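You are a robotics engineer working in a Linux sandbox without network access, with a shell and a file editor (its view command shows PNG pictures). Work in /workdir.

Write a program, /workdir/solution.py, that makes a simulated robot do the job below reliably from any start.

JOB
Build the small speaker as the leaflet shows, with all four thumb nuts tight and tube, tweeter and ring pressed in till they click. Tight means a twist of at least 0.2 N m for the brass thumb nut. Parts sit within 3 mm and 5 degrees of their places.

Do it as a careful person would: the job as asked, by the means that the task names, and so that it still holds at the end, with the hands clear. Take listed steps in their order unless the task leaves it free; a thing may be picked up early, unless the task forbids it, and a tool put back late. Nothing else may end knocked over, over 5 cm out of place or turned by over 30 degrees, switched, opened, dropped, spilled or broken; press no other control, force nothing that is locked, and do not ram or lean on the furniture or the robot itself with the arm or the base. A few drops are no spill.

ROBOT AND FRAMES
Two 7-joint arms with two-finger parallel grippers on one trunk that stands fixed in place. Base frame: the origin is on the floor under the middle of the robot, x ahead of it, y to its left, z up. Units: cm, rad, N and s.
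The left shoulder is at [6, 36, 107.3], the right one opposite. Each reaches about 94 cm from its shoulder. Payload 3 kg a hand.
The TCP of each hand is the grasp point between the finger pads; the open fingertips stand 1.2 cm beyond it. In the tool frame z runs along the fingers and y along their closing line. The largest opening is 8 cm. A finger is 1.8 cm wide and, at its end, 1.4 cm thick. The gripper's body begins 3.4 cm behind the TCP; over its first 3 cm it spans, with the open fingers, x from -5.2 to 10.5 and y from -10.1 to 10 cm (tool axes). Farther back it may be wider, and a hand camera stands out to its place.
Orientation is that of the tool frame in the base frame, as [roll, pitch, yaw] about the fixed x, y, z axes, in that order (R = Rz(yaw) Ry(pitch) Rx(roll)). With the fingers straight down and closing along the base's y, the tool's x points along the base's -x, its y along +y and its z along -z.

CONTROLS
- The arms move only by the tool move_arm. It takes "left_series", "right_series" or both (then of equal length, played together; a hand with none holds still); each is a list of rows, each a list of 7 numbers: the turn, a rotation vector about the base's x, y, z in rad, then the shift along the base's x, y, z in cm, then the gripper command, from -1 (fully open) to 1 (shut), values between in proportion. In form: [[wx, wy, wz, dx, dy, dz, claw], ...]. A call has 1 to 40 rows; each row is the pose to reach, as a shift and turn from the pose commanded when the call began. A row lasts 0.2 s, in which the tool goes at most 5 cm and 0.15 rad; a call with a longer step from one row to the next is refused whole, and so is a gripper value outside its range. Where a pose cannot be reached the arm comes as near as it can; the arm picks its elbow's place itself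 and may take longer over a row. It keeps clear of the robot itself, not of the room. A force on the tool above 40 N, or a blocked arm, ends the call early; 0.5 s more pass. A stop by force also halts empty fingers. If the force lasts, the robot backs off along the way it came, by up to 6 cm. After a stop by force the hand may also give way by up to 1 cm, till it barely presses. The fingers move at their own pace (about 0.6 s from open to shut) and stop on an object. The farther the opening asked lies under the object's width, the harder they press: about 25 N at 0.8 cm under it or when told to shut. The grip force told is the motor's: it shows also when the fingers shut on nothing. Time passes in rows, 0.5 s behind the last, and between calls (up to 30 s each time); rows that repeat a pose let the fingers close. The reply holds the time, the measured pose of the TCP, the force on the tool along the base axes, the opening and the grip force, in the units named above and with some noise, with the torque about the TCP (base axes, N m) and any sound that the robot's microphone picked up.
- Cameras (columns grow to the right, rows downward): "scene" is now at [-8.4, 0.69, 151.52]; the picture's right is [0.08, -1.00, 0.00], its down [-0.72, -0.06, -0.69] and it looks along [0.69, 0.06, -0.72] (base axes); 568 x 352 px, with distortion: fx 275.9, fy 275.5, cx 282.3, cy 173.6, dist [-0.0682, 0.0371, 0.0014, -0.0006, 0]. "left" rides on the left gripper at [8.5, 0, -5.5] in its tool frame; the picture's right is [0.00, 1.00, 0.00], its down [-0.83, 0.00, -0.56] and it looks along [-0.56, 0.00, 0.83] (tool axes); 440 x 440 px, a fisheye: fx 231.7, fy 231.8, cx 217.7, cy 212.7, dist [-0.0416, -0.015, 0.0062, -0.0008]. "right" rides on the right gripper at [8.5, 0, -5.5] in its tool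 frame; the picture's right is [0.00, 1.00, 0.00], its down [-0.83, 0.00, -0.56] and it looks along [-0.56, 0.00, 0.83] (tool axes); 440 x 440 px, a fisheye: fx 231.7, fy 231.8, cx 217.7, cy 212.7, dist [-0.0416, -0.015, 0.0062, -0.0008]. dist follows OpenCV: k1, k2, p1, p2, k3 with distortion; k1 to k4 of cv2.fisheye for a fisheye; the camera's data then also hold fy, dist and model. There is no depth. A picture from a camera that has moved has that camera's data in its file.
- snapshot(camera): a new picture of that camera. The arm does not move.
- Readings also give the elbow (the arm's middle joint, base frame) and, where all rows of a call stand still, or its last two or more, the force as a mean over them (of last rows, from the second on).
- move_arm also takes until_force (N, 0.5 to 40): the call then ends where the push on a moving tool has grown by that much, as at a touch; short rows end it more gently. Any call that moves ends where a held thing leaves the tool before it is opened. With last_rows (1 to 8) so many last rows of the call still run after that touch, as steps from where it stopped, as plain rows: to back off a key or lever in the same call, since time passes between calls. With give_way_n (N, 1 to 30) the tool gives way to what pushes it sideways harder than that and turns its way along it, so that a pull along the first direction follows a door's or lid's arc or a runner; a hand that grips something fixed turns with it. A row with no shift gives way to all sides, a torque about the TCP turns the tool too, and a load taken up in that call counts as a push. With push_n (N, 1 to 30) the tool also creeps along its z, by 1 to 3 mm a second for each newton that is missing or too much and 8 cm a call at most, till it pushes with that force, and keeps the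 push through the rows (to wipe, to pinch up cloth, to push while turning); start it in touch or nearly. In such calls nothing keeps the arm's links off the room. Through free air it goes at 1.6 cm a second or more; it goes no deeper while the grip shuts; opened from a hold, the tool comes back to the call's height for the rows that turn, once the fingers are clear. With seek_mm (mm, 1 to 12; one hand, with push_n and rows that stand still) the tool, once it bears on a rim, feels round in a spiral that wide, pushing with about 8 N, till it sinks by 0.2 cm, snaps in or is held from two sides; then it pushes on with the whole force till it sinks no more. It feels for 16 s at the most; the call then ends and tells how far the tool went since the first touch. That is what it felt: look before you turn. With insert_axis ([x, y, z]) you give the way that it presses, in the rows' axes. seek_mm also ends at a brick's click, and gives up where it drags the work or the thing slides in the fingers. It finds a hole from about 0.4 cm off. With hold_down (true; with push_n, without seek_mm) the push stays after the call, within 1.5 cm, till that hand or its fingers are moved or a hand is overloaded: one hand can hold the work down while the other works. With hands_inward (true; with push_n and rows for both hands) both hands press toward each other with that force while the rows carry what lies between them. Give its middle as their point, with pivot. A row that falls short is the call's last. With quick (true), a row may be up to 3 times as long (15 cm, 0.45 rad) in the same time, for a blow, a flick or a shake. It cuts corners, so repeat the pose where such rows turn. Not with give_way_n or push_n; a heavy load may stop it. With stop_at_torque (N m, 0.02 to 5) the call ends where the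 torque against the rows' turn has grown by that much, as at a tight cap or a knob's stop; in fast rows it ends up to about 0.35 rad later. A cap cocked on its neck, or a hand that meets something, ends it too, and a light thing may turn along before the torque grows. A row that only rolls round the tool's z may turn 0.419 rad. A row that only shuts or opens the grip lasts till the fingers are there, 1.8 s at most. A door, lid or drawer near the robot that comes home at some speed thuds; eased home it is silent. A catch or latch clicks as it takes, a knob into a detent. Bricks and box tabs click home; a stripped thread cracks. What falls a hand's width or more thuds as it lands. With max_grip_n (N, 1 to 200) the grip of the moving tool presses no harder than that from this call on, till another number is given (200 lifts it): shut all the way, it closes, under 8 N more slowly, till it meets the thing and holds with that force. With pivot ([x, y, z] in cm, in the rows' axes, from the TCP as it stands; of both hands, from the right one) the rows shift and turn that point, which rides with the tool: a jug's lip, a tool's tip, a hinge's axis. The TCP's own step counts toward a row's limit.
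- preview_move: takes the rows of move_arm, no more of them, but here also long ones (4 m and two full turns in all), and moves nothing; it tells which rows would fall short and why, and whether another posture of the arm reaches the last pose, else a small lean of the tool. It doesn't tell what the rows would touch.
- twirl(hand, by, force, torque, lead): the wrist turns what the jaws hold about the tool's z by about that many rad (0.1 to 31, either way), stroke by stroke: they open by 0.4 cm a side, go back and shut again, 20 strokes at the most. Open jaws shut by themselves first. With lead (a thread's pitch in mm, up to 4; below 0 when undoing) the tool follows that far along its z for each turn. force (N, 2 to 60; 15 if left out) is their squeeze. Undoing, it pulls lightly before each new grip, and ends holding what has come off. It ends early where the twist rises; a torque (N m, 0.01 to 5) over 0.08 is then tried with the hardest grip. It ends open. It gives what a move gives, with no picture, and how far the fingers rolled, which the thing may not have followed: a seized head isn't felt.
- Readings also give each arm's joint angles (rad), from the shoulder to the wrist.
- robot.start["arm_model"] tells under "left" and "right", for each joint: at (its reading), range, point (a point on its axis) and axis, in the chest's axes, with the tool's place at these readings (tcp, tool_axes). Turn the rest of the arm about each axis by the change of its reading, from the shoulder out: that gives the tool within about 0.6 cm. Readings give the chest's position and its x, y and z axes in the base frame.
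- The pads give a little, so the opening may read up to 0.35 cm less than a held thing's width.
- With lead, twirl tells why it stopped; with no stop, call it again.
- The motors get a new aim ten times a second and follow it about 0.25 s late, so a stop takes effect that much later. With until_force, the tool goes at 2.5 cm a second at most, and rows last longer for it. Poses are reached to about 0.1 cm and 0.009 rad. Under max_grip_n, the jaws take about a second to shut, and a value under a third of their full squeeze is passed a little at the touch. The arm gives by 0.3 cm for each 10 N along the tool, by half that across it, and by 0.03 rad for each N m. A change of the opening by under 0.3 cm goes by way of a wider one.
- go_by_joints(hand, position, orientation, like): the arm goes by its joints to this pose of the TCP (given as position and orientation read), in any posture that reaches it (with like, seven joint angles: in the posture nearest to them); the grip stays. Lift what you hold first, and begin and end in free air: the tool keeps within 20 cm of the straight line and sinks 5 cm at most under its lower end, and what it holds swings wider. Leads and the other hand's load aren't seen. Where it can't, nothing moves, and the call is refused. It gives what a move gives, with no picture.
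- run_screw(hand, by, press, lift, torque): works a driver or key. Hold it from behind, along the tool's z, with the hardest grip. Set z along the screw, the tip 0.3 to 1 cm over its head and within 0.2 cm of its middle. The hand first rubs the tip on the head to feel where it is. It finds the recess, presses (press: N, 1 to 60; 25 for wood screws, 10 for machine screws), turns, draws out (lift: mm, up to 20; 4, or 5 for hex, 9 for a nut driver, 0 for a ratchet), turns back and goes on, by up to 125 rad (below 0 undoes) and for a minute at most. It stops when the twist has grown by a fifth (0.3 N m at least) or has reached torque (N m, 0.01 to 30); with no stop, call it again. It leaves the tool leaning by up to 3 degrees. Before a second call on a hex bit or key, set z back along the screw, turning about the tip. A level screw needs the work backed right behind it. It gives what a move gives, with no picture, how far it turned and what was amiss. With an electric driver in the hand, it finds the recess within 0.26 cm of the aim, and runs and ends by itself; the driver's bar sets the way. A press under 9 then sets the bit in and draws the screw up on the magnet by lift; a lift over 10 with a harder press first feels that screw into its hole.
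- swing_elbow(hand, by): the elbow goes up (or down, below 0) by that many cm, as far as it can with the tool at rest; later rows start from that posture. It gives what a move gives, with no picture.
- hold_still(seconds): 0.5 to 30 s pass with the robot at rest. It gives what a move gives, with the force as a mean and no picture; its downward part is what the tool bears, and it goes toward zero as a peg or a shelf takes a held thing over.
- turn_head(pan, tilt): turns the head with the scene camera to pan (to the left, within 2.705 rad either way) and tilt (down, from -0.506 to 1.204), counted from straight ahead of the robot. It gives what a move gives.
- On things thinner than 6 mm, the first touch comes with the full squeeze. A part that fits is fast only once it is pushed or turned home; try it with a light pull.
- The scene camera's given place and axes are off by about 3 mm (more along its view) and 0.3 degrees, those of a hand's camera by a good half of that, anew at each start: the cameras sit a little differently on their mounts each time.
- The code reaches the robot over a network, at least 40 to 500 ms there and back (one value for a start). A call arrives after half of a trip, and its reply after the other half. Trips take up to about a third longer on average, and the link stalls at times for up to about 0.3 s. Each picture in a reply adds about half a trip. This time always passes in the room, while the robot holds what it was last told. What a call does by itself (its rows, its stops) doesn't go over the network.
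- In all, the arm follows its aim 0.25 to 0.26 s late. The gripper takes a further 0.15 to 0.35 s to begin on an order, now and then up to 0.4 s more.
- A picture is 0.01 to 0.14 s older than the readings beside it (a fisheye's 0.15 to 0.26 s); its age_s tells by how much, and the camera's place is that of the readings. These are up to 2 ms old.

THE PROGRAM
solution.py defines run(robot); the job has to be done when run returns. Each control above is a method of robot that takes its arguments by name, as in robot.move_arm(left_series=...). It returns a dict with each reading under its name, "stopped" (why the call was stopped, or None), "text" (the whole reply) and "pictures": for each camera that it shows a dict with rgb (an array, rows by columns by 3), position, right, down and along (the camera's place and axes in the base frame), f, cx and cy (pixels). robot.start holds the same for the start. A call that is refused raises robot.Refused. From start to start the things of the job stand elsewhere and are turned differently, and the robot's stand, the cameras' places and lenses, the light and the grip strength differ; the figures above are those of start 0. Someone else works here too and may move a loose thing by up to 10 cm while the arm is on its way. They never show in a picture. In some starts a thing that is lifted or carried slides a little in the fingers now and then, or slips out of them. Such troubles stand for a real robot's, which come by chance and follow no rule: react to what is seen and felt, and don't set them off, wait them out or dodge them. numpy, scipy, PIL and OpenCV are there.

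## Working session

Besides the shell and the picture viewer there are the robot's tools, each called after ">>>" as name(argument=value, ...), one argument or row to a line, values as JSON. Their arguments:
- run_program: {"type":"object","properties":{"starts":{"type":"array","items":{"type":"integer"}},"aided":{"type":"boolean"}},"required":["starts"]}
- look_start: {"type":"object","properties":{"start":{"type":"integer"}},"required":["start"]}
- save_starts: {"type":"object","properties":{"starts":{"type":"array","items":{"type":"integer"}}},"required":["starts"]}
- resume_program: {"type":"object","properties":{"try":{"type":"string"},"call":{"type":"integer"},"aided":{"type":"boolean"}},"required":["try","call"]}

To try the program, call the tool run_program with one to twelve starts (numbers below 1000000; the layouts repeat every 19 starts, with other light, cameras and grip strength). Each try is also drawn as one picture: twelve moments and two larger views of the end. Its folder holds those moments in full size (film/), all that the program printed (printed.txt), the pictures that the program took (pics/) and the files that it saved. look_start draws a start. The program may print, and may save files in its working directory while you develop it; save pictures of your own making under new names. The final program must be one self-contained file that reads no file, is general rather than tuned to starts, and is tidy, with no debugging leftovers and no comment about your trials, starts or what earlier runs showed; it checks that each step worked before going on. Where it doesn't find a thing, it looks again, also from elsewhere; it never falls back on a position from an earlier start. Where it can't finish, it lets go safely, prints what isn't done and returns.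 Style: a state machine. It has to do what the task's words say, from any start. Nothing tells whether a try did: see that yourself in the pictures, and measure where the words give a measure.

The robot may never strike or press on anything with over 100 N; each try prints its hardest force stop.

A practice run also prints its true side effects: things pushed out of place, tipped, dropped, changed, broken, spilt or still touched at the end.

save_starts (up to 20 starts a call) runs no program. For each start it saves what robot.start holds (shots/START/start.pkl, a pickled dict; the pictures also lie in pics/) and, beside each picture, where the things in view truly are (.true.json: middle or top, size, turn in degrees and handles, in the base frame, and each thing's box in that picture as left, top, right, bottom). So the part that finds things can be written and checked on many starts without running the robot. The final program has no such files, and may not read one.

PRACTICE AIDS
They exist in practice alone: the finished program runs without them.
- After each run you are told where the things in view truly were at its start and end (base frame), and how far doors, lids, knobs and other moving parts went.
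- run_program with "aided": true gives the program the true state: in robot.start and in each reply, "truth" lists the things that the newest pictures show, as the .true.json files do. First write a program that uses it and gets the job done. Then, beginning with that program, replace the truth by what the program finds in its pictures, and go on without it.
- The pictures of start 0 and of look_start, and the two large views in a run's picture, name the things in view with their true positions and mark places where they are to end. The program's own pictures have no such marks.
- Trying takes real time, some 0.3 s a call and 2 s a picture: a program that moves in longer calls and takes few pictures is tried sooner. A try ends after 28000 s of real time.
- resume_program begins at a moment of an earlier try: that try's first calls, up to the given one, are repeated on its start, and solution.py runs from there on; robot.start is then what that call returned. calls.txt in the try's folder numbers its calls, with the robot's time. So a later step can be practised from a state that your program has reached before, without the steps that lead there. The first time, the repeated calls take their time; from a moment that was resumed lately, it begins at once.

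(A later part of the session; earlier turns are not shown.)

```bash
cd /workdir; cat dev/src/80_job.py | head -420
```

```text
# ---------------------------------------------------------------- the job, as a state machine

TIGHT = 0.3  # N m asked of a nut
THREAD_PITCH = 0.1
PATIENCE = 10  # troubles borne on one step
CLICKING = (TUBE, TWEETER, RING)


class Job:
    """Each state is a method that does one thing, checks it, and returns the next state or raises Trouble."""

    def __init__(self, robot):
        self.robot = robot
        self.readings = {**robot.start, "clicks": 0}
        self.arms = [Arm(robot, self.readings, side) for side in ("right", "left")]
        self.bench = Bench()
        self.planner = Planner(self.bench, self.arms)
        self.step = self.part = self.grasp = self.goal = None
        self.begin_step()

    def begin_step(self):
        self.troubles = self.rounds = self.searches = self.tries = 0
        self.failed_grasps = []
        self.waiting = []
        self.readings["clicks"] = 0

    def run(self):
        state = self.find_bench
        while state:
            try:
                state = state()
            except (Trouble, self.robot.Refused) as trouble:
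                print(f"{self.step.title if self.step else 'start'}: {trouble}")
                self.troubles += 1
                state = self.recover if self.troubles <= PATIENCE else self.finish if state != self.finish else None
        undone = [step.title for step in self.bench.steps if not step.done]
        print("Not done: " + ", ".join(undone) if undone else "The speaker is built.")

    # ---- moving and looking

    @property
    def place(self):
        return self.bench.cabinet @ self.step.place

    def use(self, arm):
        if arm is not self.arm:
            self.park()
            self.arm = arm

    def park(self):
        self.travel(self.arm.rest)

    def travel(self, goal, rest=0):
        """Go over everything to the goal, and by feel where it lies close to something."""
        arm = self.arm
        waypoints = route(arm, goal, self.bench.terrain())
        high = waypoints[-1].p[2] > goal.p[2] + 0.1
        if arm.move(*waypoints, rest=0 if high else rest) or high and arm.feel(goal):
            raise Trouble("the hand met something on its way")
        if norm(arm.pose.p - goal.p) > 1.0 or arm.pose.angle_to(goal) > 0.1:
            raise Trouble("the arm fell short of its goal")

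    def look_from(self, pose):
        self.arm.opening = 8.0
        self.travel(pose, rest=2)
        return self.arm.look()

    def look_at(self, target, offset, turns):
        """Pictures of the target, one for each of these turns of the hand."""
        terrain, arm = self.bench.terrain(), self.arm
        return [self.look_from(vantage(arm, target, arm.bearing(target) - arm.sign * (t + np.array([0, 0.3, -0.3])),
                                       terrain, offset)) for t in turns]

    def nearest_arm(self, point):
        return min(self.arms, key=lambda arm: norm(point - arm.shoulder) - 4 * (arm is self.arm))

    def sight_cabinet(self, views):
        """Bring the cabinet's pose up to date; False if the pictures don't show it where it was."""
        bench, arm = self.bench, self.arm
        others = bench.bodies()[1:] + ([(arm.load.kind.solid, views[-1].tool @ arm.held)] if arm.load else [])
        pose = fit(bench.housing, bench.cabinet, views, others, ON_GROUND, reaches=(9, 5, 2.5, 2))
        if edge_support(bench.housing, pose, views, others) < 0.3:
            return False
        bench.cabinet = pose
        return True

    def sight_load(self, view):
        """Bring up to date how the load sits in the fingers."""
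        solid, before = self.arm.load.kind.solid, view.tool @ self.arm.held
        spin = 0.05 if solid is BOARD else 0.01
        sag = 0.02 * (solid is BAFFLE)
        firm = stiffness((0.2, 0.03, 0.01 + 5 * sag), (0.002 + sag, 0.002 + sag, spin), view.tool.R)
        slack = stiffness((0.5, 0.03, 0.5), (0.005, 0.25, 3 * spin), view.tool.R)
        best = Sighting(solid, fit(solid, before, [view], belief=firm), [view])
        slips = [(0, 0)] if best.good else itertools.product((0, 0.4), (0, 0.2, -0.2, 0.45, -0.45))
        starts = [view.tool @ PINCH @ Pose(UP * z, turn(EY * a)) @ PINCH.inverse() @ self.arm.held for z, a in slips]
        slid = max((Sighting(solid, fit(solid, start, [view], belief=slack, reaches=(9, 5, 3, 2)), [view])
                    for start in starts), key=lambda sighting: sighting.edges + sighting.colour)
        if slid.edges + slid.colour > best.edges + best.colour + 0.15:
            best = slid
        self.arm.held = view.tool.inverse() @ best.pose

    def let_go(self, play):
        """Open the fingers by this much; the load is then a loose part again."""
        arm = self.arm
        if arm.load:
            arm.load.pose = arm.pose @ arm.held
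            arm.load = None
        arm.grip(arm.gap + play)

    # ---- states: getting to know the bench

    def find_bench(self):
        for arm in self.arms[::-1]:
            arm.move(arm.pose.at_height(max(arm.pose.p[2], 100)), arm.rest)
        for gaze in (None, (0, 0.8), (0.3, 0.9), (-0.3, 0.9), (0, 0.55), (0, 1.1)):
            if gaze:
                self.arm.call("turn_head", pan=gaze[0], tilt=gaze[1])
            if self.bench.find_from_afar(View(self.robot.snapshot(camera="scene")["pictures"]["scene"], Camera())):
                return self.survey
        raise Trouble("the cabinet and the baffle are not in sight")

    def calibrate_camera(self):
        """Learn how this arm's camera sits from pictures of the baffle and the cabinet, and find both more exactly."""
        arm, bench = self.arm, self.bench
        baffle = bench.loose("baffle")[0]
        views = []
        for yaw, lean, eye in ((0, 0.3, (-17, 3, 17)), (0, -0.45, (0, 0, 21)), (-1.3, -0.2, (-2, 6, 21)),
                               (-2.6, -0.2, (6, 3, 22)), (-0.5, 0, (6, 0, 24))):
            pose = Pose(R=turn(UP * yaw * arm.sign) @ turn(-EY * lean) @ DOWN)
            pose = pose.shifted(baffle.pose.p + np.multiply(eye, (1, arm.sign, 1)) - pose(CAMERA_MOUNT.p))
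            views.append(self.look_from(arm.within_reach(pose)))
        seen = best_pose(BAFFLE, [baffle.pose.R, baffle.pose.R @ turn(UP * math.pi)], baffle.pose.p, views[1:4],
                         radius=2, heights=(-1.6, -0.8, 0, 0.8), belief=LEVEL)
        drift = seen.pose.p - baffle.pose.p
        cabinet = fit(CABINET, bench.cabinet.shifted(drift), views, belief=ON_GROUND, reaches=(8, 4))
        cabinet, pose = calibrate(arm.camera, views, [(CABINET, cabinet), (BAFFLE, seen.pose)])
        if min(edge_support(BAFFLE, pose, [view]) for view in views[:4]) < 0.4:
            arm.camera.seat = Pose()
            raise Trouble("the pictures of the baffle disagree")
        balance(arm.camera, views, pose)
        bench.mat = bench.mat.shifted(cabinet.p - bench.cabinet.p)
        bench.cabinet, baffle.pose = cabinet, pose

    def survey_views(self, variant):
        """Pictures of this arm's side of the table, each variant from other places."""
        arm = self.arm
        spots = [(-4.5, 20), (4.5, 33), (-4.5, 44), (-13.5, 33)] + [(-13, 6), (9, 10)] * (variant > 0)
        yaw = -arm.sign * (0, 0.9, -0.5, 1.8)[variant % 4]
        return [self.look_from(arm.within_reach(tool_pose(self.bench.mat([x, y * arm.sign, 26 - 2 * (variant % 3)]), yaw)))
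                for x, y in spots]

    def survey(self):
        bench = self.bench
        views, levels = [], []
        for arm in self.arms:
            self.use(arm)
            self.calibrate_camera()
            levels.append(bench.cabinet.p[2])
            views += self.survey_views(0)
        bench.cabinet = bench.cabinet.at_height(np.mean(levels))
        bench.mat = fit(MAT, bench.mat.at_height(np.mean(levels)), views, bench.bodies(), ON_GROUND)
        bench.find_parts(views, bench.mat.p, TABLE, KINDS.values())
        return self.choose

    def find_cabinet(self):
        """The cabinet is not where it was: look for it from the head."""
        bench = self.bench
        self.travel(self.arm.rest.at_height(bench.mat.p[2] + 22))
        view = View(self.robot.snapshot(camera="scene")["pictures"]["scene"], Camera())
        seen = sweep(bench.housing, bench.cabinet, [view])
        if seen.edges > 0.3:
            bench.cabinet = seen.pose.at_height(bench.cabinet.p[2])
        raise Trouble("the cabinet had to be looked for")

    def search(self):
        """Look for a missing part: where it was last, then all over the table."""
        bench, part = self.bench, self.part
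        if part.last_seen is not None:
            spot, part.last_seen = part.last_seen, None
            spot = np.append(spot[:2], bench.terrain().height(spot, 1.5))
            self.use(self.nearest_arm(spot))
            views = self.look_at(spot, (5, 0, 16), (-0.5, 0.7))
            self.sight_cabinet(views)
            fallen_in = Sighting(part.kind.solid, self.place, views, bench.bodies())
            if part.kind is self.step.kind and fallen_in.good:
                part.pose = self.place
            elif part.kind.solid is BAFFLE:
                seen = sweep(BAFFLE, Pose(spot + UP * 0.4, bench.cabinet.R), views, bench.bodies())
                part.pose = seen.pose if seen.fair else None
            for on_top in (False, True):
                bench.find_parts(views, spot, 15, [part.kind], on_top)
            return self.choose
        self.searches += 1
        for arm in sorted(self.arms, key=lambda arm: arm is not self.arm):
            self.use(arm)
            views = self.survey_views(self.searches)
            for on_top in (False, True):
                bench.find_parts(views, bench.mat.p, TABLE + 6 * (self.searches > 1), [part.kind], on_top)
            if part.pose:
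                return self.choose
        self.troubles += 2
        raise Trouble(f"a {part.kind.name} is nowhere to be seen")

    # ---- states: taking a part

    def plan_grasp(self, favourite=None):
        self.grasp = self.planner.grasp(self.part, None if self.waiting else self.step, favourite, self.failed_grasps,
                                        [grasp.part for grasp in self.waiting])
        return self.grasp

    def choose(self):
        """Go for the part of the next step, or for what has to be moved out of its way."""
        self.step = next((step for step in self.bench.steps if not step.done), None)
        self.rounds += 1
        if not self.step or self.rounds > 2 * PATIENCE:
            return self.finish
        self.part = self.bench.part_for(self.step)
        if not self.part.pose:
            return self.search
        self.waiting = []
        while self.plan_grasp() and self.grasp.blockers:
            self.waiting.append(self.grasp)
            self.part = self.grasp.blockers[0]
        return self.slide_cabinet if self.grasp and not self.grasp.ready else self.locate

    def slide_cabinet(self):
        """Draw the cabinet over the mat, into reach or out of the hand's way."""
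        bench, shift = self.bench, self.grasp.shift
        arm, grip, opening = max(self.planner.handles(), key=lambda handle: min(
            handle[0].spare_reach((bench.cabinet @ handle[1]).shifted(by)) for by in (0, shift)))
        self.use(arm)
        arm.opening = opening
        self.travel((bench.cabinet @ grip).shifted(UP * 4), rest=2)
        if not self.sight_cabinet([arm.look()]):
            return self.find_cabinet
        goal = bench.cabinet @ grip
        arm.move(goal.shifted(UP * 2), pace=1)
        arm.feel(goal)
        if norm(arm.pose.p - goal.p) > 0.3:
            raise Trouble("the fingers missed their hold on the cabinet")
        arm.grip(0)
        if arm.gap > 0.7:
            arm.move(arm.pose.shifted(shift), pace=0.6)
            bench.cabinet = bench.cabinet.shifted(flat(arm.pose.p - goal.p))
        arm.grip(arm.gap + 0.7)
        arm.move(arm.pose.shifted(UP * 2), arm.pose.shifted(UP * 6), pace=1.5, rest=1)
        return self.choose if self.sight_cabinet([arm.look()]) else self.find_cabinet

    def sight_part(self, views):
        """Bring the part's pose up to date; False if the last picture doesn't show it there."""
        part, solid = self.part, self.part.kind.solid
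        others = self.bench.bodies(part)
        seen = Sighting(solid, fit(solid, part.pose, views, others, reaches=(9, 5, 3, 2)), views, others)
        if not seen.good or seen.pose.tilt > 0.3 and len(views) < 3:
            foot = np.append(part.pose(solid.middle)[:2], part.pose(solid.creases[0])[:, 2].min())
            seen = max(seen, identify(part.kind, foot, views, others), key=lambda sighting: sighting.score)
        last = Sighting(solid, seen.pose, views[-1:], others)
        if not seen.fair or last.shown > 0.4 and (last.colour < 0.55 or last.edges < 0.2):
            part.last_seen, part.pose = part.pose.p, None
            return False
        part.pose = self.bench.settle(part, seen, views)
        return True

    def locate(self):
        """Look at the part from close by, last from where the hand goes in."""
        part, grasp = self.part, self.grasp
        top = part.pose(part.kind.solid.middle) + UP * part.kind.solid.middle[2]
        self.use(grasp.arm if grasp else self.nearest_arm(top))
        arm = self.arm
        if grasp:
            yaws = arm.lean_and_yaw(grasp.pose)[1] + np.array([0.9, -0.9, 1.4, -1.4, 0.55, -0.55]) * arm.sign
            views = [self.look_from(vantage(arm, top, yaws, self.bench.terrain(), (2, 0, 7)))]
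            views.append(self.look_from(grasp.approach))
        else:
            views = self.look_at(top, (3, 0, 8), (-0.5, 0.6))
        for _ in range(3):
            if not self.sight_part(views):
                raise Trouble(f"the {part.kind.name} is not where it was")
            if not self.waiting and self.step.misfit(self.bench.cabinet, part.pose) < 1:
                return self.press if part.kind.solid in CLICKING else self.tighten if part.kind.solid is NUT else self.check
            grasp = self.plan_grasp(grasp)
            if not grasp:
                raise Trouble(f"the {part.kind.name} cannot be gripped as it lies")
            if not grasp.ready:
                return self.choose
            if norm(grasp.arm.pose.p - grasp.approach.p) < 1.5 and grasp.arm.pose.angle_to(grasp.pose) < 0.3:
                break
            self.use(grasp.arm)
            views.append(self.look_from(grasp.approach))
        return self.pick

    def pick(self):
        arm, part, grasp = self.arm, self.part, self.grasp
        self.failed_grasps.append(grasp)
        arm.opening = grasp.opening
        arm.move(grasp.approach.toward(grasp.pose, 0.4), pace=1.2)
        if arm.feel(grasp.pose):
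            arm.move(arm.pose.shifted(UP * 0.06))
        miss = arm.pose.local(grasp.pose.p)
        if norm(miss) > 0.4 or arm.pose.angle_to(grasp.pose) > 0.05:
            raise Trouble(f"the fingers did not get around the {part.kind.name}")
        arm.grip(0)
        if not -0.45 < arm.gap - grasp.width < 0.25:
            raise Trouble(f"the fingers did not shut on the {part.kind.name} as planned")
        self.failed_grasps.pop()
        arm.load, arm.held, part.pose = part, grasp.held.shifted(miss * [1, 0, 1]), None
        self.tries = 0
        arm.move(arm.pose.shifted(UP * 2), pace=0.8)
        return self.carry if grasp.direct else self.set_down

    def set_down(self):
        """Stand the load on a free spot, to be taken anew."""
        arm, part = self.arm, self.arm.load
        self.sight_load(arm.look())
        goal = (self.planner.set_down_pose(arm, self.grasp.taker, self.waiting) or self.planner.set_down_pose(arm, arm, [])
                or self.grasp.pose)
        self.travel(goal.shifted(UP * 1.6))
        arm.feel(goal.shifted(-UP * 0.4), pace=0.3, force=3)
        self.let_go(1.5)
        if part.pose.tilt < 0.5:
            part.pose = part.pose.levelled().at_height(self.bench.mat.p[2])
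        arm.move(arm.pose.shifted(UP - 2 * arm.pose.axis), pace=0.8)
        return self.choose

    # ---- states: fitting a part

    def carry(self):
        """Hold the part just above its place and line it up there by sight."""
        arm, kind = self.arm, self.step.kind
        above = UP * (kind.entry + 0.9)
        for _ in range(3):
            self.travel(seat(arm, kind, self.place, arm.held).shifted(above), rest=2)
            view = arm.look()
            self.sight_load(view)
            if not self.sight_cabinet([view]):
                return self.find_cabinet
            self.goal = seat(arm, kind, self.place, arm.held).shifted(arm.pose.p - view.tool.p)
            lean = norm(arm.lean_and_yaw(self.goal)[0])
            if kind.solid in (BOARD, NUT) and (lean > 0.05 or abs(arm.held.p[0]) > 0.4) or lean > 0.25:
                return self.set_down
            if norm(flat(self.goal.p - arm.pose.p)) < 0.7 and arm.pose.angle_to(self.goal) < 0.06:
                arm.move(self.goal.shifted(above - UP * 0.4), pace=0.5)
                return {PAD: self.lay_in, NUT: self.start_nut}.get(kind.solid, self.insert)
        raise Trouble("the part could not be lined up")

    def lower(self, goal, slack):
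        """Lower the load by feel till it is within the slack of the goal, or clicks; True if it got there."""
        arm = self.arm
        sought = False
        for _ in range(6):
            before = arm.pose.p[2]
            arm.feel(goal.shifted(-UP * slack), pace=0.5 if before > goal.p[2] + 4.5 else 0.3)
            if arm.pose.p[2] < goal.p[2] + slack or self.readings["clicks"] > 0:
                return True
            if before - arm.pose.p[2] < 0.1:
                if sought:
                    return False
                arm.move(arm.pose, rest=1, push_n=5, seek_mm=3)
                goal, sought = Pose(arm.pose.p, goal.R).at_height(goal.p[2]), True
        return False

    def lay_in(self):
        """The end wall leaves the fingers no room near the floor, so a pad is let go as low as they get."""
        goal = self.goal.shifted(UP * 3.1)
        self.arm.feel(goal)
        if self.arm.pose.p[2] > goal.p[2] + 0.6:
            raise Trouble("the pad caught on something")
        self.let_go(0.4)
        return self.check

    def insert(self):
        solid = self.step.kind.solid
        if not (self.lower(self.goal.shifted(UP * 0.6), 0.15) if solid is RING else self.lower(self.goal, 0.4)):
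            raise Trouble("the part does not go down into its place")
        self.let_go(0.8)
        return self.press if solid in CLICKING else self.check

    def touch_home(self, step, force):
        """Press a clicking part with the fingertips; a tweeter under its ring is held by the flange instead."""
        arm, kind = self.arm, step.kind
        covered = kind.solid is TWEETER and self.step.kind.solid is RING
        top, arm.opening = {TUBE: (4.47, 2.2), TWEETER: (2.45, 3.0), RING: (1.28, 3.2)}[kind.solid]
        if covered:
            top, arm.opening = 1.85, 5.6
        goal = tool_pose(self.bench.cabinet(step.place.p + UP * (top + 1.2)), self.bench.cabinet.yaw)
        self.travel(goal.shifted(UP * 3.6))
        if covered:
            arm.feel(goal)
            arm.grip(0, max_grip_n=10)
            if self.readings["clicks"] < 1:
                arm.feel(goal.shifted(-UP * 0.4), pace=0.1, force=force)
            arm.grip(5.6, max_grip_n=200)
        else:
            arm.feel(goal.shifted(UP * 0.8))
            arm.feel(goal.shifted(-UP * (0.3 + 0.05 * force)), pace=0.15, force=force)
        arm.move(arm.pose.shifted(UP * 3.5), pace=1)

    def press(self):
        """Press the part in till it clicks; if a catch pops open meanwhile, press the parts before it again too."""
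        steps = [step for step in self.bench.steps[::-1] if step.kind.solid in CLICKING and (step.done or step is self.step)]
        self.arm.move(self.arm.pose.shifted(UP * 2.5), pace=1)
        for force, step in itertools.product((4, 7, 12), steps):
            if self.readings["clicks"] > 0:
                break
            self.touch_home(step, force)
        if self.readings["clicks"] < 1:
            raise Trouble("no click was heard")
        return self.check

    def start_nut(self):
        """Set the nut on its stud, turn it into the thread under a light push, and try it with a pull."""
        arm = self.arm
        if not self.lower(self.goal.shifted(UP * (STUD_TOP - 0.35 - self.step.place.p[2])), 0.25):
            raise Trouble("the nut does not find its stud")
        axis = Pose(arm.pose(arm.held.p))
        arm.move(*[axis @ standing([0, 0, 0], -a) @ axis.inverse() @ arm.pose for a in np.linspace(0, 2 * ROLL, 20)[1:]], push_n=4)
        self.goal = Pose(arm.pose(arm.held.p * [1, 1, 0]), arm.pose.R)
        if not arm.feel(arm.pose.shifted(UP * 0.9), pace=0.1, force=8) or arm.pose.p[2] > self.goal.p[2] + 0.25:
```

```bash
cd /workdir; sed -n 420,503p dev/src/80_job.py; cat dev/src/75_plans.py
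```

```text
        if not arm.feel(arm.pose.shifted(UP * 0.9), pace=0.1, force=8) or arm.pose.p[2] > self.goal.p[2] + 0.25:
            raise Trouble("the nut did not catch its thread")
        self.let_go(0.9)
        arm.move(self.goal)
        return self.spin_nut

    def spin_nut(self):
        """Run the nut down in long strokes, with a grip so light that it slips before the thread is strained."""
        arm = self.arm
        sink = -UP * THREAD_PITCH * ROLL / math.pi
        for _ in range(7):
            arm.opening = self.step.kind.width + 0.9
            arm.play([arm.row(), arm.row(shift=sink), *arm.roll_rows(-2 * ROLL, sink)])
            arm.opening = 0
            if arm.play([arm.row(), *arm.roll_rows(2 * ROLL)], max_grip_n=8, stop_at_torque=0.12)["stopped"]:
                break
        arm.grip(self.step.kind.width + 0.9, max_grip_n=200)
        self.part.pose = self.place
        return self.tighten

    def tighten(self):
        arm = self.arm
        goal = seat(arm, self.step.kind, self.place, self.step.kind.grip.inverse())
        arm.opening = self.step.kind.width + 0.9
        if norm(arm.pose.p - goal.p) > 1.2:
            self.travel(goal)
        else:
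            arm.play(arm.roll_rows(-max(0.1, arm.middle_yaw(goal.p) + 1 - arm.lean_and_yaw(arm.pose)[1])))
        for _ in range(4):
            stopped = str(arm.call("twirl", hand=arm.side, by=16, force=15, torque=TIGHT, lead=10 * THREAD_PITCH)["stopped"])
            arm.opening = arm.gap
            if "torque asked" in stopped:
                return self.check
            if "nothing" in stopped:
                break
        raise Trouble("the nut did not come tight")

    def check(self):
        """See that the part sits in its place."""
        bench, part, arm = self.bench, self.part, self.arm
        solid = part.kind.solid
        top = self.place(UP * solid.high[2])
        yaw = arm.lean_and_yaw(arm.pose)[1]
        arm.move(arm.pose.at_height(max(arm.pose.p[2] + 1, top[2] + 2.5, bench.cabinet.p[2] + RIM + 1.5)), pace=1.5)
        views = [self.look_from(vantage(arm, top, (yaw, 0), bench.terrain(), (3, 0, 8)))]
        self.sight_cabinet(views)
        others = bench.bodies(part)
        seen = Sighting(solid, fit(solid, self.place, views, others, ON_GROUND), views, others)
        if not seen.good or self.step.misfit(bench.cabinet, seen.pose) > 1:
            views += self.look_at(top, (5, 0, 9), (0.9,))
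            self.sight_cabinet(views)
            part.pose = self.place
            if not self.sight_part(views) or self.step.misfit(bench.cabinet, part.pose) > 1:
                raise Trouble("the part does not sit in its place")
        self.step.done = True
        bench.parts.remove(part)
        self.begin_step()
        return self.choose

    # ---- states: trouble and the end

    def recover(self):
        """Get clear; then try again with the load, or begin the step anew."""
        arm = self.arm
        if not self.step:
            return self.find_bench
        if not arm.load and arm.opening < 1:
            arm.grip(arm.gap + 0.8, max_grip_n=200)
        arm.move(arm.pose.shifted(UP * 3), pace=1)
        self.tries += 1
        if arm.load:
            return self.carry if self.grasp.direct and self.tries < 3 else self.set_down
        return self.choose

    def finish(self):
        if self.arm.load:
            self.set_down()
        if self.bench.mat:
            self.let_go(0.5)
            self.park()


def run(robot):
    Job(robot).run()
# ---------------------------------------------------------------- planning

def lattice(blocks):
    points = []
    for _, _, x, y, z0, z1, a, b in blocks:
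        runs = [np.linspace(c - h, c + h, math.ceil(h * 1.8) + 1) for c, h in ((x, a), (y, b))]
        points += itertools.product(*runs, (z0, z1))
    return np.array(points)


HAND_BODY = lattice(hand_blocks(0)[8:])
SHUT_FINGERS = lattice(hand_blocks(0.01)[:8])
PINCH = Pose(UP * 0.8)  # where the fingertips hold a part, in the tool frame
ELBOW_ROOM = Solid(rod(WHITE, 5.5, 0, 2))  # kept free about a part that is to be taken next
SLIDE_COST, MOVE_COST = 1.0, 3.0  # of sliding the cabinet, and of setting a part down elsewhere


def fingers(opening):
    return SHUT_FINGERS + np.sign(SHUT_FINGERS) * EY * opening / 2


def clearance(arm, pose, terrain, opening, margin=0.0, shifts=0.0):
    """How far the hand could sink from this pose, or from each shift of it, before it comes too near the terrain."""
    return np.minimum.reduce([terrain.room(pose(fingers(opening)) + shifts, 0.25 + margin),
                              terrain.room(pose(HAND_BODY) + shifts, 0.5 + margin) - 0.2,
                              terrain.room(arm.wrist(pose)[None] + shifts, 4) - 6.5])


def route(arm, goal, terrain):
    """Waypoints to above the goal that keep the hand and its load clear of everything."""
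    line = [arm.pose, *arm.way(arm.pose, [goal], 3.5)]
    points = np.vstack([HAND_BODY, fingers(arm.gap), fingers(arm.opening)])
    if arm.load:
        points = np.vstack([points, arm.held(arm.load.kind.solid.creases[0])])
    lowest = terrain.mat.p[2] + (0 if arm.load else 6)
    need = [max(lowest, pose.p[2] + max(0, 1.6 - terrain.room(pose(points), 2.5))) for pose in line]
    heights = np.minimum(np.maximum.accumulate(need), np.maximum.accumulate(need[::-1])[::-1])
    return [pose.at_height(heights[max(0, k - 1):k + 2].max()) for k, pose in enumerate(line)] + [goal.at_height(need[-1])]


def vantage(arm, target, yaws, terrain, offset):
    """A pose with one of these yaws that has the target in clear view, at about this offset in the tool frame."""
    outward = np.cross(unit(flat(target - arm.shoulder)), UP)
    for (rise, lean), yaw in itertools.product(sorted(
            itertools.product((0, 3, 6, 10, 15), (0, 0.2, 0.4, 0.6, 0.8, -0.3)), key=lambda o: o[0] + 12 * abs(o[1])), yaws):
        pose = tool_pose([0, 0, 0], yaw, outward * lean)
        pose = pose.shifted(target - pose(offset) + UP * rise)
        sight = np.linspace(pose(CAMERA_MOUNT.p), target, 24)[:-4]
        if arm.reaches(pose) and clearance(arm, pose, terrain, 8, 1.5) > 1.5 and terrain.room(sight, 0.75) > 0:
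            return pose
    return arm.within_reach(tool_pose(target + UP * 20, arm.bearing(target)))


def seat(arm, kind, place, held):
    """The tool's pose that puts a part, held so, at this place."""
    wish = arm.middle_yaw(place.p) + ROLL if kind.solid is NUT else place.yaw
    spin = wish - arm.lean_and_yaw(place @ held.inverse())[1]
    if not kind.round:
        spin -= wrap(spin, kind.period)
    return place @ standing([0, 0, 0], spin) @ held.inverse()


def strain(arm, pose):
    """The cost of working at this pose: it grows as the arm comes to full stretch."""
    spare = arm.spare_reach(pose)
    return np.where(spare > 0, 2 * np.clip(1 - spare / 1.5, 0, 1) ** 2, np.inf)


class Grasp:
    """A way to take a part. A direct one allows fitting it; after any other it is set down for the taker.

    Before it can be used, its blockers have to be moved and the cabinet slid by its shift."""

    def __init__(self, arm, part, pose, held, width, square, cost):
        self.arm = self.taker = arm
        self.part = part
        self.pose = pose
        self.approach = pose.shifted(2.5 * (UP - pose.axis))
        self.held = held
        self.width = width
        self.opening = min(8.0, width + (1.1 if part.kind.solid is BAFFLE else 1.8))
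        self.square = square
        self.cost = cost
        self.direct = False
        self.blockers = []
        self.shift = np.zeros(3)

    @property
    def ready(self):
        return not self.blockers and not self.shift.any()

    def like(self, other):
        return self.arm is other.arm and self.pose.angle_to(other.pose) < 0.25 and norm(self.pose.p - other.pose.p) < 2

    def clear_of(self, terrain, margin=0.0, shifts=0.0):
        least = -0.2 if self.part.kind.solid is GASKET else 0.05
        return np.all([clearance(self.arm, self.pose.toward(self.approach, share), terrain, self.opening, margin, shifts)
                       > least for share in ((0,) if self.pose.axis[2] < -0.99 else (0, 0.4, 1))], axis=0)


class Stands:
    """The shifts by which the cabinet can be slid, the first being none, with their costs and the parts in their way."""

    def __init__(self, bench, arms, handles):
        shifts = np.array([(0, 0, 0), *itertools.product(np.arange(-8, 5.1, 0.5), np.arange(-12, 12.1, 0.5), [0])])
        ways = np.linspace(0.25, 1, 4)[:, None, None] * shifts[:, None, None]
        aground = [part for part in bench.parts if part.pose and not bench.carries(part)]
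        movable = [part for part in aground if part.kind.solid not in (BAFFLE, GASKET)]
        fixed = Terrain(bench.mat, [(part.kind.solid, part.pose) for part in aground if part not in movable])
        rim = bench.cabinet(CABINET.creases[0][CABINET.creases[0][:, 2] < 0.01] + ways)
        free = (abs(fixed.height(rim, 0.25) - bench.mat.p[2]) < 0.3).all((1, 2))
        free &= np.any([arm.spare_reach((bench.cabinet @ grip).shifted(shifts @ bench.cabinet.R.T)) > 0.2
                        for arm, grip, _ in handles], axis=0) & (np.linalg.norm(shifts, axis=1) > 0.9)
        free[0] = True
        self.shifts = shifts[free] @ bench.cabinet.R.T
        self.costs = 0.03 * abs(shifts[free, 1]) + 0.04 * shifts[free, 0]
        for k, step in enumerate([step for step in bench.steps if not step.done][1:6]):
            place = bench.cabinet @ step.place @ step.kind.grip
            source = (bench.part_for(step).pose or place).p
            arm = min(arms, key=lambda arm: norm(source - arm.shoulder))
            self.costs += 0.3 * 0.8 ** k * np.minimum(strain(arm, place.shifted(self.shifts)), 1)
        self.costs += SLIDE_COST - self.costs.min()
        self.costs[0] = 0
        self.blocked = {}
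        for part in movable:
            points = part.kind.solid.creases[0]
            points = bench.cabinet.local(part.pose(points[::len(points) // 80 + 1]))
            self.blocked[part] = (abs(points - ways[free])[..., :2] < CABINET.high[:2] + 0.3).all(3).any((1, 2))
            self.blocked[part][0] = False

    def costs_with(self, prices):
        """The costs, with those of moving the parts in the way; some parts have their own prices."""
        return self.costs + sum(np.where(blocked, prices.get(part, MOVE_COST), 0) for part, blocked in self.blocked.items())


class Planner:
    """Chooses grasps, free spots and the cabinet's stand from what is known of the bench."""

    def __init__(self, bench, arms):
        self.bench = bench
        self.arms = arms

    def handles(self):
        """(arm, grip in the cabinet's frame, opening) for each hold by which the cabinet can be slid now."""
        bench = self.bench
        holds = [(standing([-5.65, 0, RIM], QUARTER) @ Pose(R=DOWN), 3.3)]
        if bench.closed:
            solid = BAFFLE if bench.loose("tube") else WOOFER
            holds = [(step.place @ step.kind.grip, step.kind.width + 1.1) for step in bench.steps if step.kind.solid is solid]
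        holds = [(arm, grip @ standing([0, 0, 0], spin), opening)
                 for arm, (grip, opening), spin in itertools.product(self.arms, holds, (0, math.pi))]
        return [(arm, grip, opening) for arm, grip, opening in holds if arm.reaches(bench.cabinet @ grip)]

    def candidates(self, arm, part):
        """The grasps of the part that the arm reaches, at the cost of their own awkwardness."""
        kind, base = part.kind, part.pose
        if kind.round:
            base = tool_pose(base.p, math.atan2(base.axis[1], base.axis[0]), swing(UP, base.axis + 1e-4 * EX)) @ Pose(R=DOWN)
        spins = range(0, 16, 1 if kind.round or kind.solid is BOARD else 4 if kind.solid is PAD else 8)
        skews = (0,) if len(spins) == 16 else (0, 0.08, -0.08, 0.16, -0.16)
        for spin, pitch, skew in itertools.product(spins, np.radians(np.arange(-135, 136, 7.5)), skews):
            hold = kind.grip @ PINCH @ Pose(R=turn(UP * spin * math.pi / 8) @ turn(EY * pitch) @ turn(EX * skew)) @ PINCH.inverse()
            pose = base @ hold
            if pose.axis[2] < -0.6 and arm.reaches(pose):
                lean, yaw = arm.lean_and_yaw(pose)
                crosswise = spin % 8 > 0 and not kind.round
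                square = not (pitch or skew or crosswise)
                cost = (MOVE_COST * (not square) + norm(lean) ** 2 + pitch ** 2 + 3 * max(0, pitch - 0.45, -pitch - 0.8)
                        + 12 * abs(skew) + 0.08 * abs(yaw - arm.bearing(pose.p)) + 0.3 * max(0, 1 - arm.spare_reach(pose))
                        + 0.004 * abs(pose.p[1] - arm.shoulder[1]))
                yield Grasp(arm, part, pose, hold.inverse(), kind.width + (crosswise and kind.solid is PAD), square, cost)

    def grasp(self, part, step, favourite, refused, pinned):
        """The best grasp of the part, for this step or just to move it; None if there is none.

        It is by choice like the favourite and unlike the refused ones, and the pinned parts stay where they are."""
        bench, kind = self.bench, part.kind
        whole, bare, housing = bench.terrain(part), Terrain(bench.mat, []), bench.terrain(*bench.parts)
        near = {other: Terrain(bench.mat, [(other.kind.solid, other.pose)]) for other in bench.parts
                if other.pose and 0 < norm(other.pose.p - part.pose.p) < 13 + other.kind.solid.radius}
        stands = Stands(bench, self.arms, [] if bench.carries(part) else self.handles())
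        before = stands.costs_with(dict.fromkeys([part, *pinned], np.inf))
        onward = dict.fromkeys(self.arms, 0)
        if step:
            place = (bench.cabinet @ step.place @ kind.grip).shifted(stands.shifts)
            onward = {arm: (stands.costs_with({part: 0}) + strain(arm, place)).min() for arm in self.arms}
        shared = min(onward.values()) + 1 < max(onward.values()) and self.free_spots(kind, whole, *self.arms)
        grasps = [grasp for arm in self.arms for grasp in self.candidates(arm, part)]
        for grasp in grasps:
            grasp.cost += 2 * sum(map(grasp.like, refused)) - 0.2 * bool(favourite and grasp.like(favourite))
        best, least = None, np.inf
        for grasp in sorted(grasps, key=lambda grasp: grasp.cost):
            if grasp.cost >= least:
                break
            if not grasp.clear_of(whole):
                grasp.opening = grasp.width + 0.85
            hand = grasp.held.local(np.vstack([HAND_BODY, fingers(grasp.opening)]))
            if not (grasp.clear_of(bare) and grasp.arm.reaches(grasp.approach)
                    and (grasp.square or not kind.solid.stuff_at(hand).any())):
                continue
            grasp.blockers = [other for other, terrain in near.items() if not grasp.clear_of(terrain)]
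            grasp.cost += sum(np.inf if other in pinned else MOVE_COST + 0.7 for other in grasp.blockers)
            grasp.cost += 0.25 * sum(not grasp.clear_of(whole, margin) for margin in (0.5, 1.5))
            if grasp.cost >= least:
                continue
            clear = grasp.clear_of(housing, 0.25, -stands.shifts[:, None])
            clear[0] = grasp.clear_of(housing)
            grasp.taker = min(self.arms, key=lambda arm: onward[arm] + (arm is not grasp.arm)) if shared else grasp.arm
            later = min(20, onward[grasp.taker] + (grasp.taker is not grasp.arm)) + MOVE_COST * grasp.square
            now = np.full(len(clear), np.inf)
            if step and grasp.square:
                now = strain(grasp.arm, seat(grasp.arm, kind, bench.cabinet @ step.place, grasp.held).shifted(stands.shifts))
            costs = np.where(clear, grasp.cost + before + np.minimum(now, later), np.inf)
            k = costs.argmin()
            if costs[k] < least:
                best, least = grasp, costs[k]
                grasp.cost, grasp.shift, grasp.direct = least, stands.shifts[k], now[k] < later
                grasp.blockers += [other for other, blocked in stands.blocked.items() if blocked[k]]
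        return best

    def free_spots(self, kind, terrain, arm, taker):
        """(cost, point) for the spots on the mat where the arm can leave such a part for the taker; cheapest first."""
        level = self.bench.mat.p[2]
        size = kind.solid.high[1]
        spots = terrain.grid(self.bench.mat.p, MAT.high[:2], 1.5).reshape(-1, 3)
        grips = Pose(spots + kind.grip.p, DOWN)
        spare = np.minimum(arm.spare_reach(grips), taker.spare_reach(grips))
        free = (terrain.height(spots, size + 1.5) < level + 0.1) & (terrain.height(spots, -3.25) > level - 0.1)
        crowding = (CABINET.high[:2] + (9, 17) - abs(self.bench.cabinet.local(spots)[:, :2])).min(1).clip(0)
        costs = (0.3 * sum(terrain.height(spots, -margin) < level - 0.1 for margin in (4.5, 6.5)) + 0.3 * (spare < 3)
                 + 0.25 * sum(terrain.height(spots, size + margin) > level + h for margin, h in ((3.5, 0.5), (6, 3)))
                 + 0.15 * crowding)
        return [(costs[k], spots[k]) for k in np.argsort(costs) if free[k] and spare[k] > 1]

    def set_down_pose(self, arm, taker, waiting):
        """The tool's pose that stands the load, as upright as may be, out of the way of the waiting grasps."""
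        bench, kind = self.bench, arm.load.kind
        terrain = Terrain(bench.mat, bench.bodies() + [(ELBOW_ROOM, Pose(grasp.part.pose.p)) for grasp in waiting]
                          + [(CABINET, bench.cabinet.shifted(grasp.shift)) for grasp in waiting])
        spots = sorted(((cost + 0.015 * norm(spot - arm.pose.p) + (norm(flat(spot - arm.pose.p)) < 4), spot)
                        for cost, spot in self.free_spots(kind, terrain, arm, taker)), key=lambda option: option[0])
        slant = swing(-UP, arm.held.axis)
        options = []
        for (cost, spot), spin, tilt in itertools.product(
                spots[:25] + spots[25::4], np.arange(0, 6.2, math.pi / 6), np.arange(0, norm(slant) + 0.01, 0.12)):
            R = turn(UP * spin) @ (turn(-unit(slant) * tilt) @ arm.held.R).T
            pose = resting(kind.solid, R @ arm.held.R, spot) @ arm.held.inverse()
            if pose.axis[2] < -0.65 and arm.reaches(pose):
                options.append((cost + 3 * tilt + 0.08 * abs(arm.lean_and_yaw(pose)[1] - arm.bearing(spot)), pose))
        outline = arm.held(kind.solid.creases[0])
        return next((pose for margin in (1.25, 0.5) for _, pose in sorted(options, key=lambda option: option[0])
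                     if terrain.room(pose(outline), margin + 0.5) > -0.1
                     and clearance(arm, pose, terrain, arm.gap + 1.5, margin) > -0.2 * (kind.solid is GASKET)
                     and terrain.room(pose(HAND_BODY), 0.5 + margin) > 0.6), None)
```

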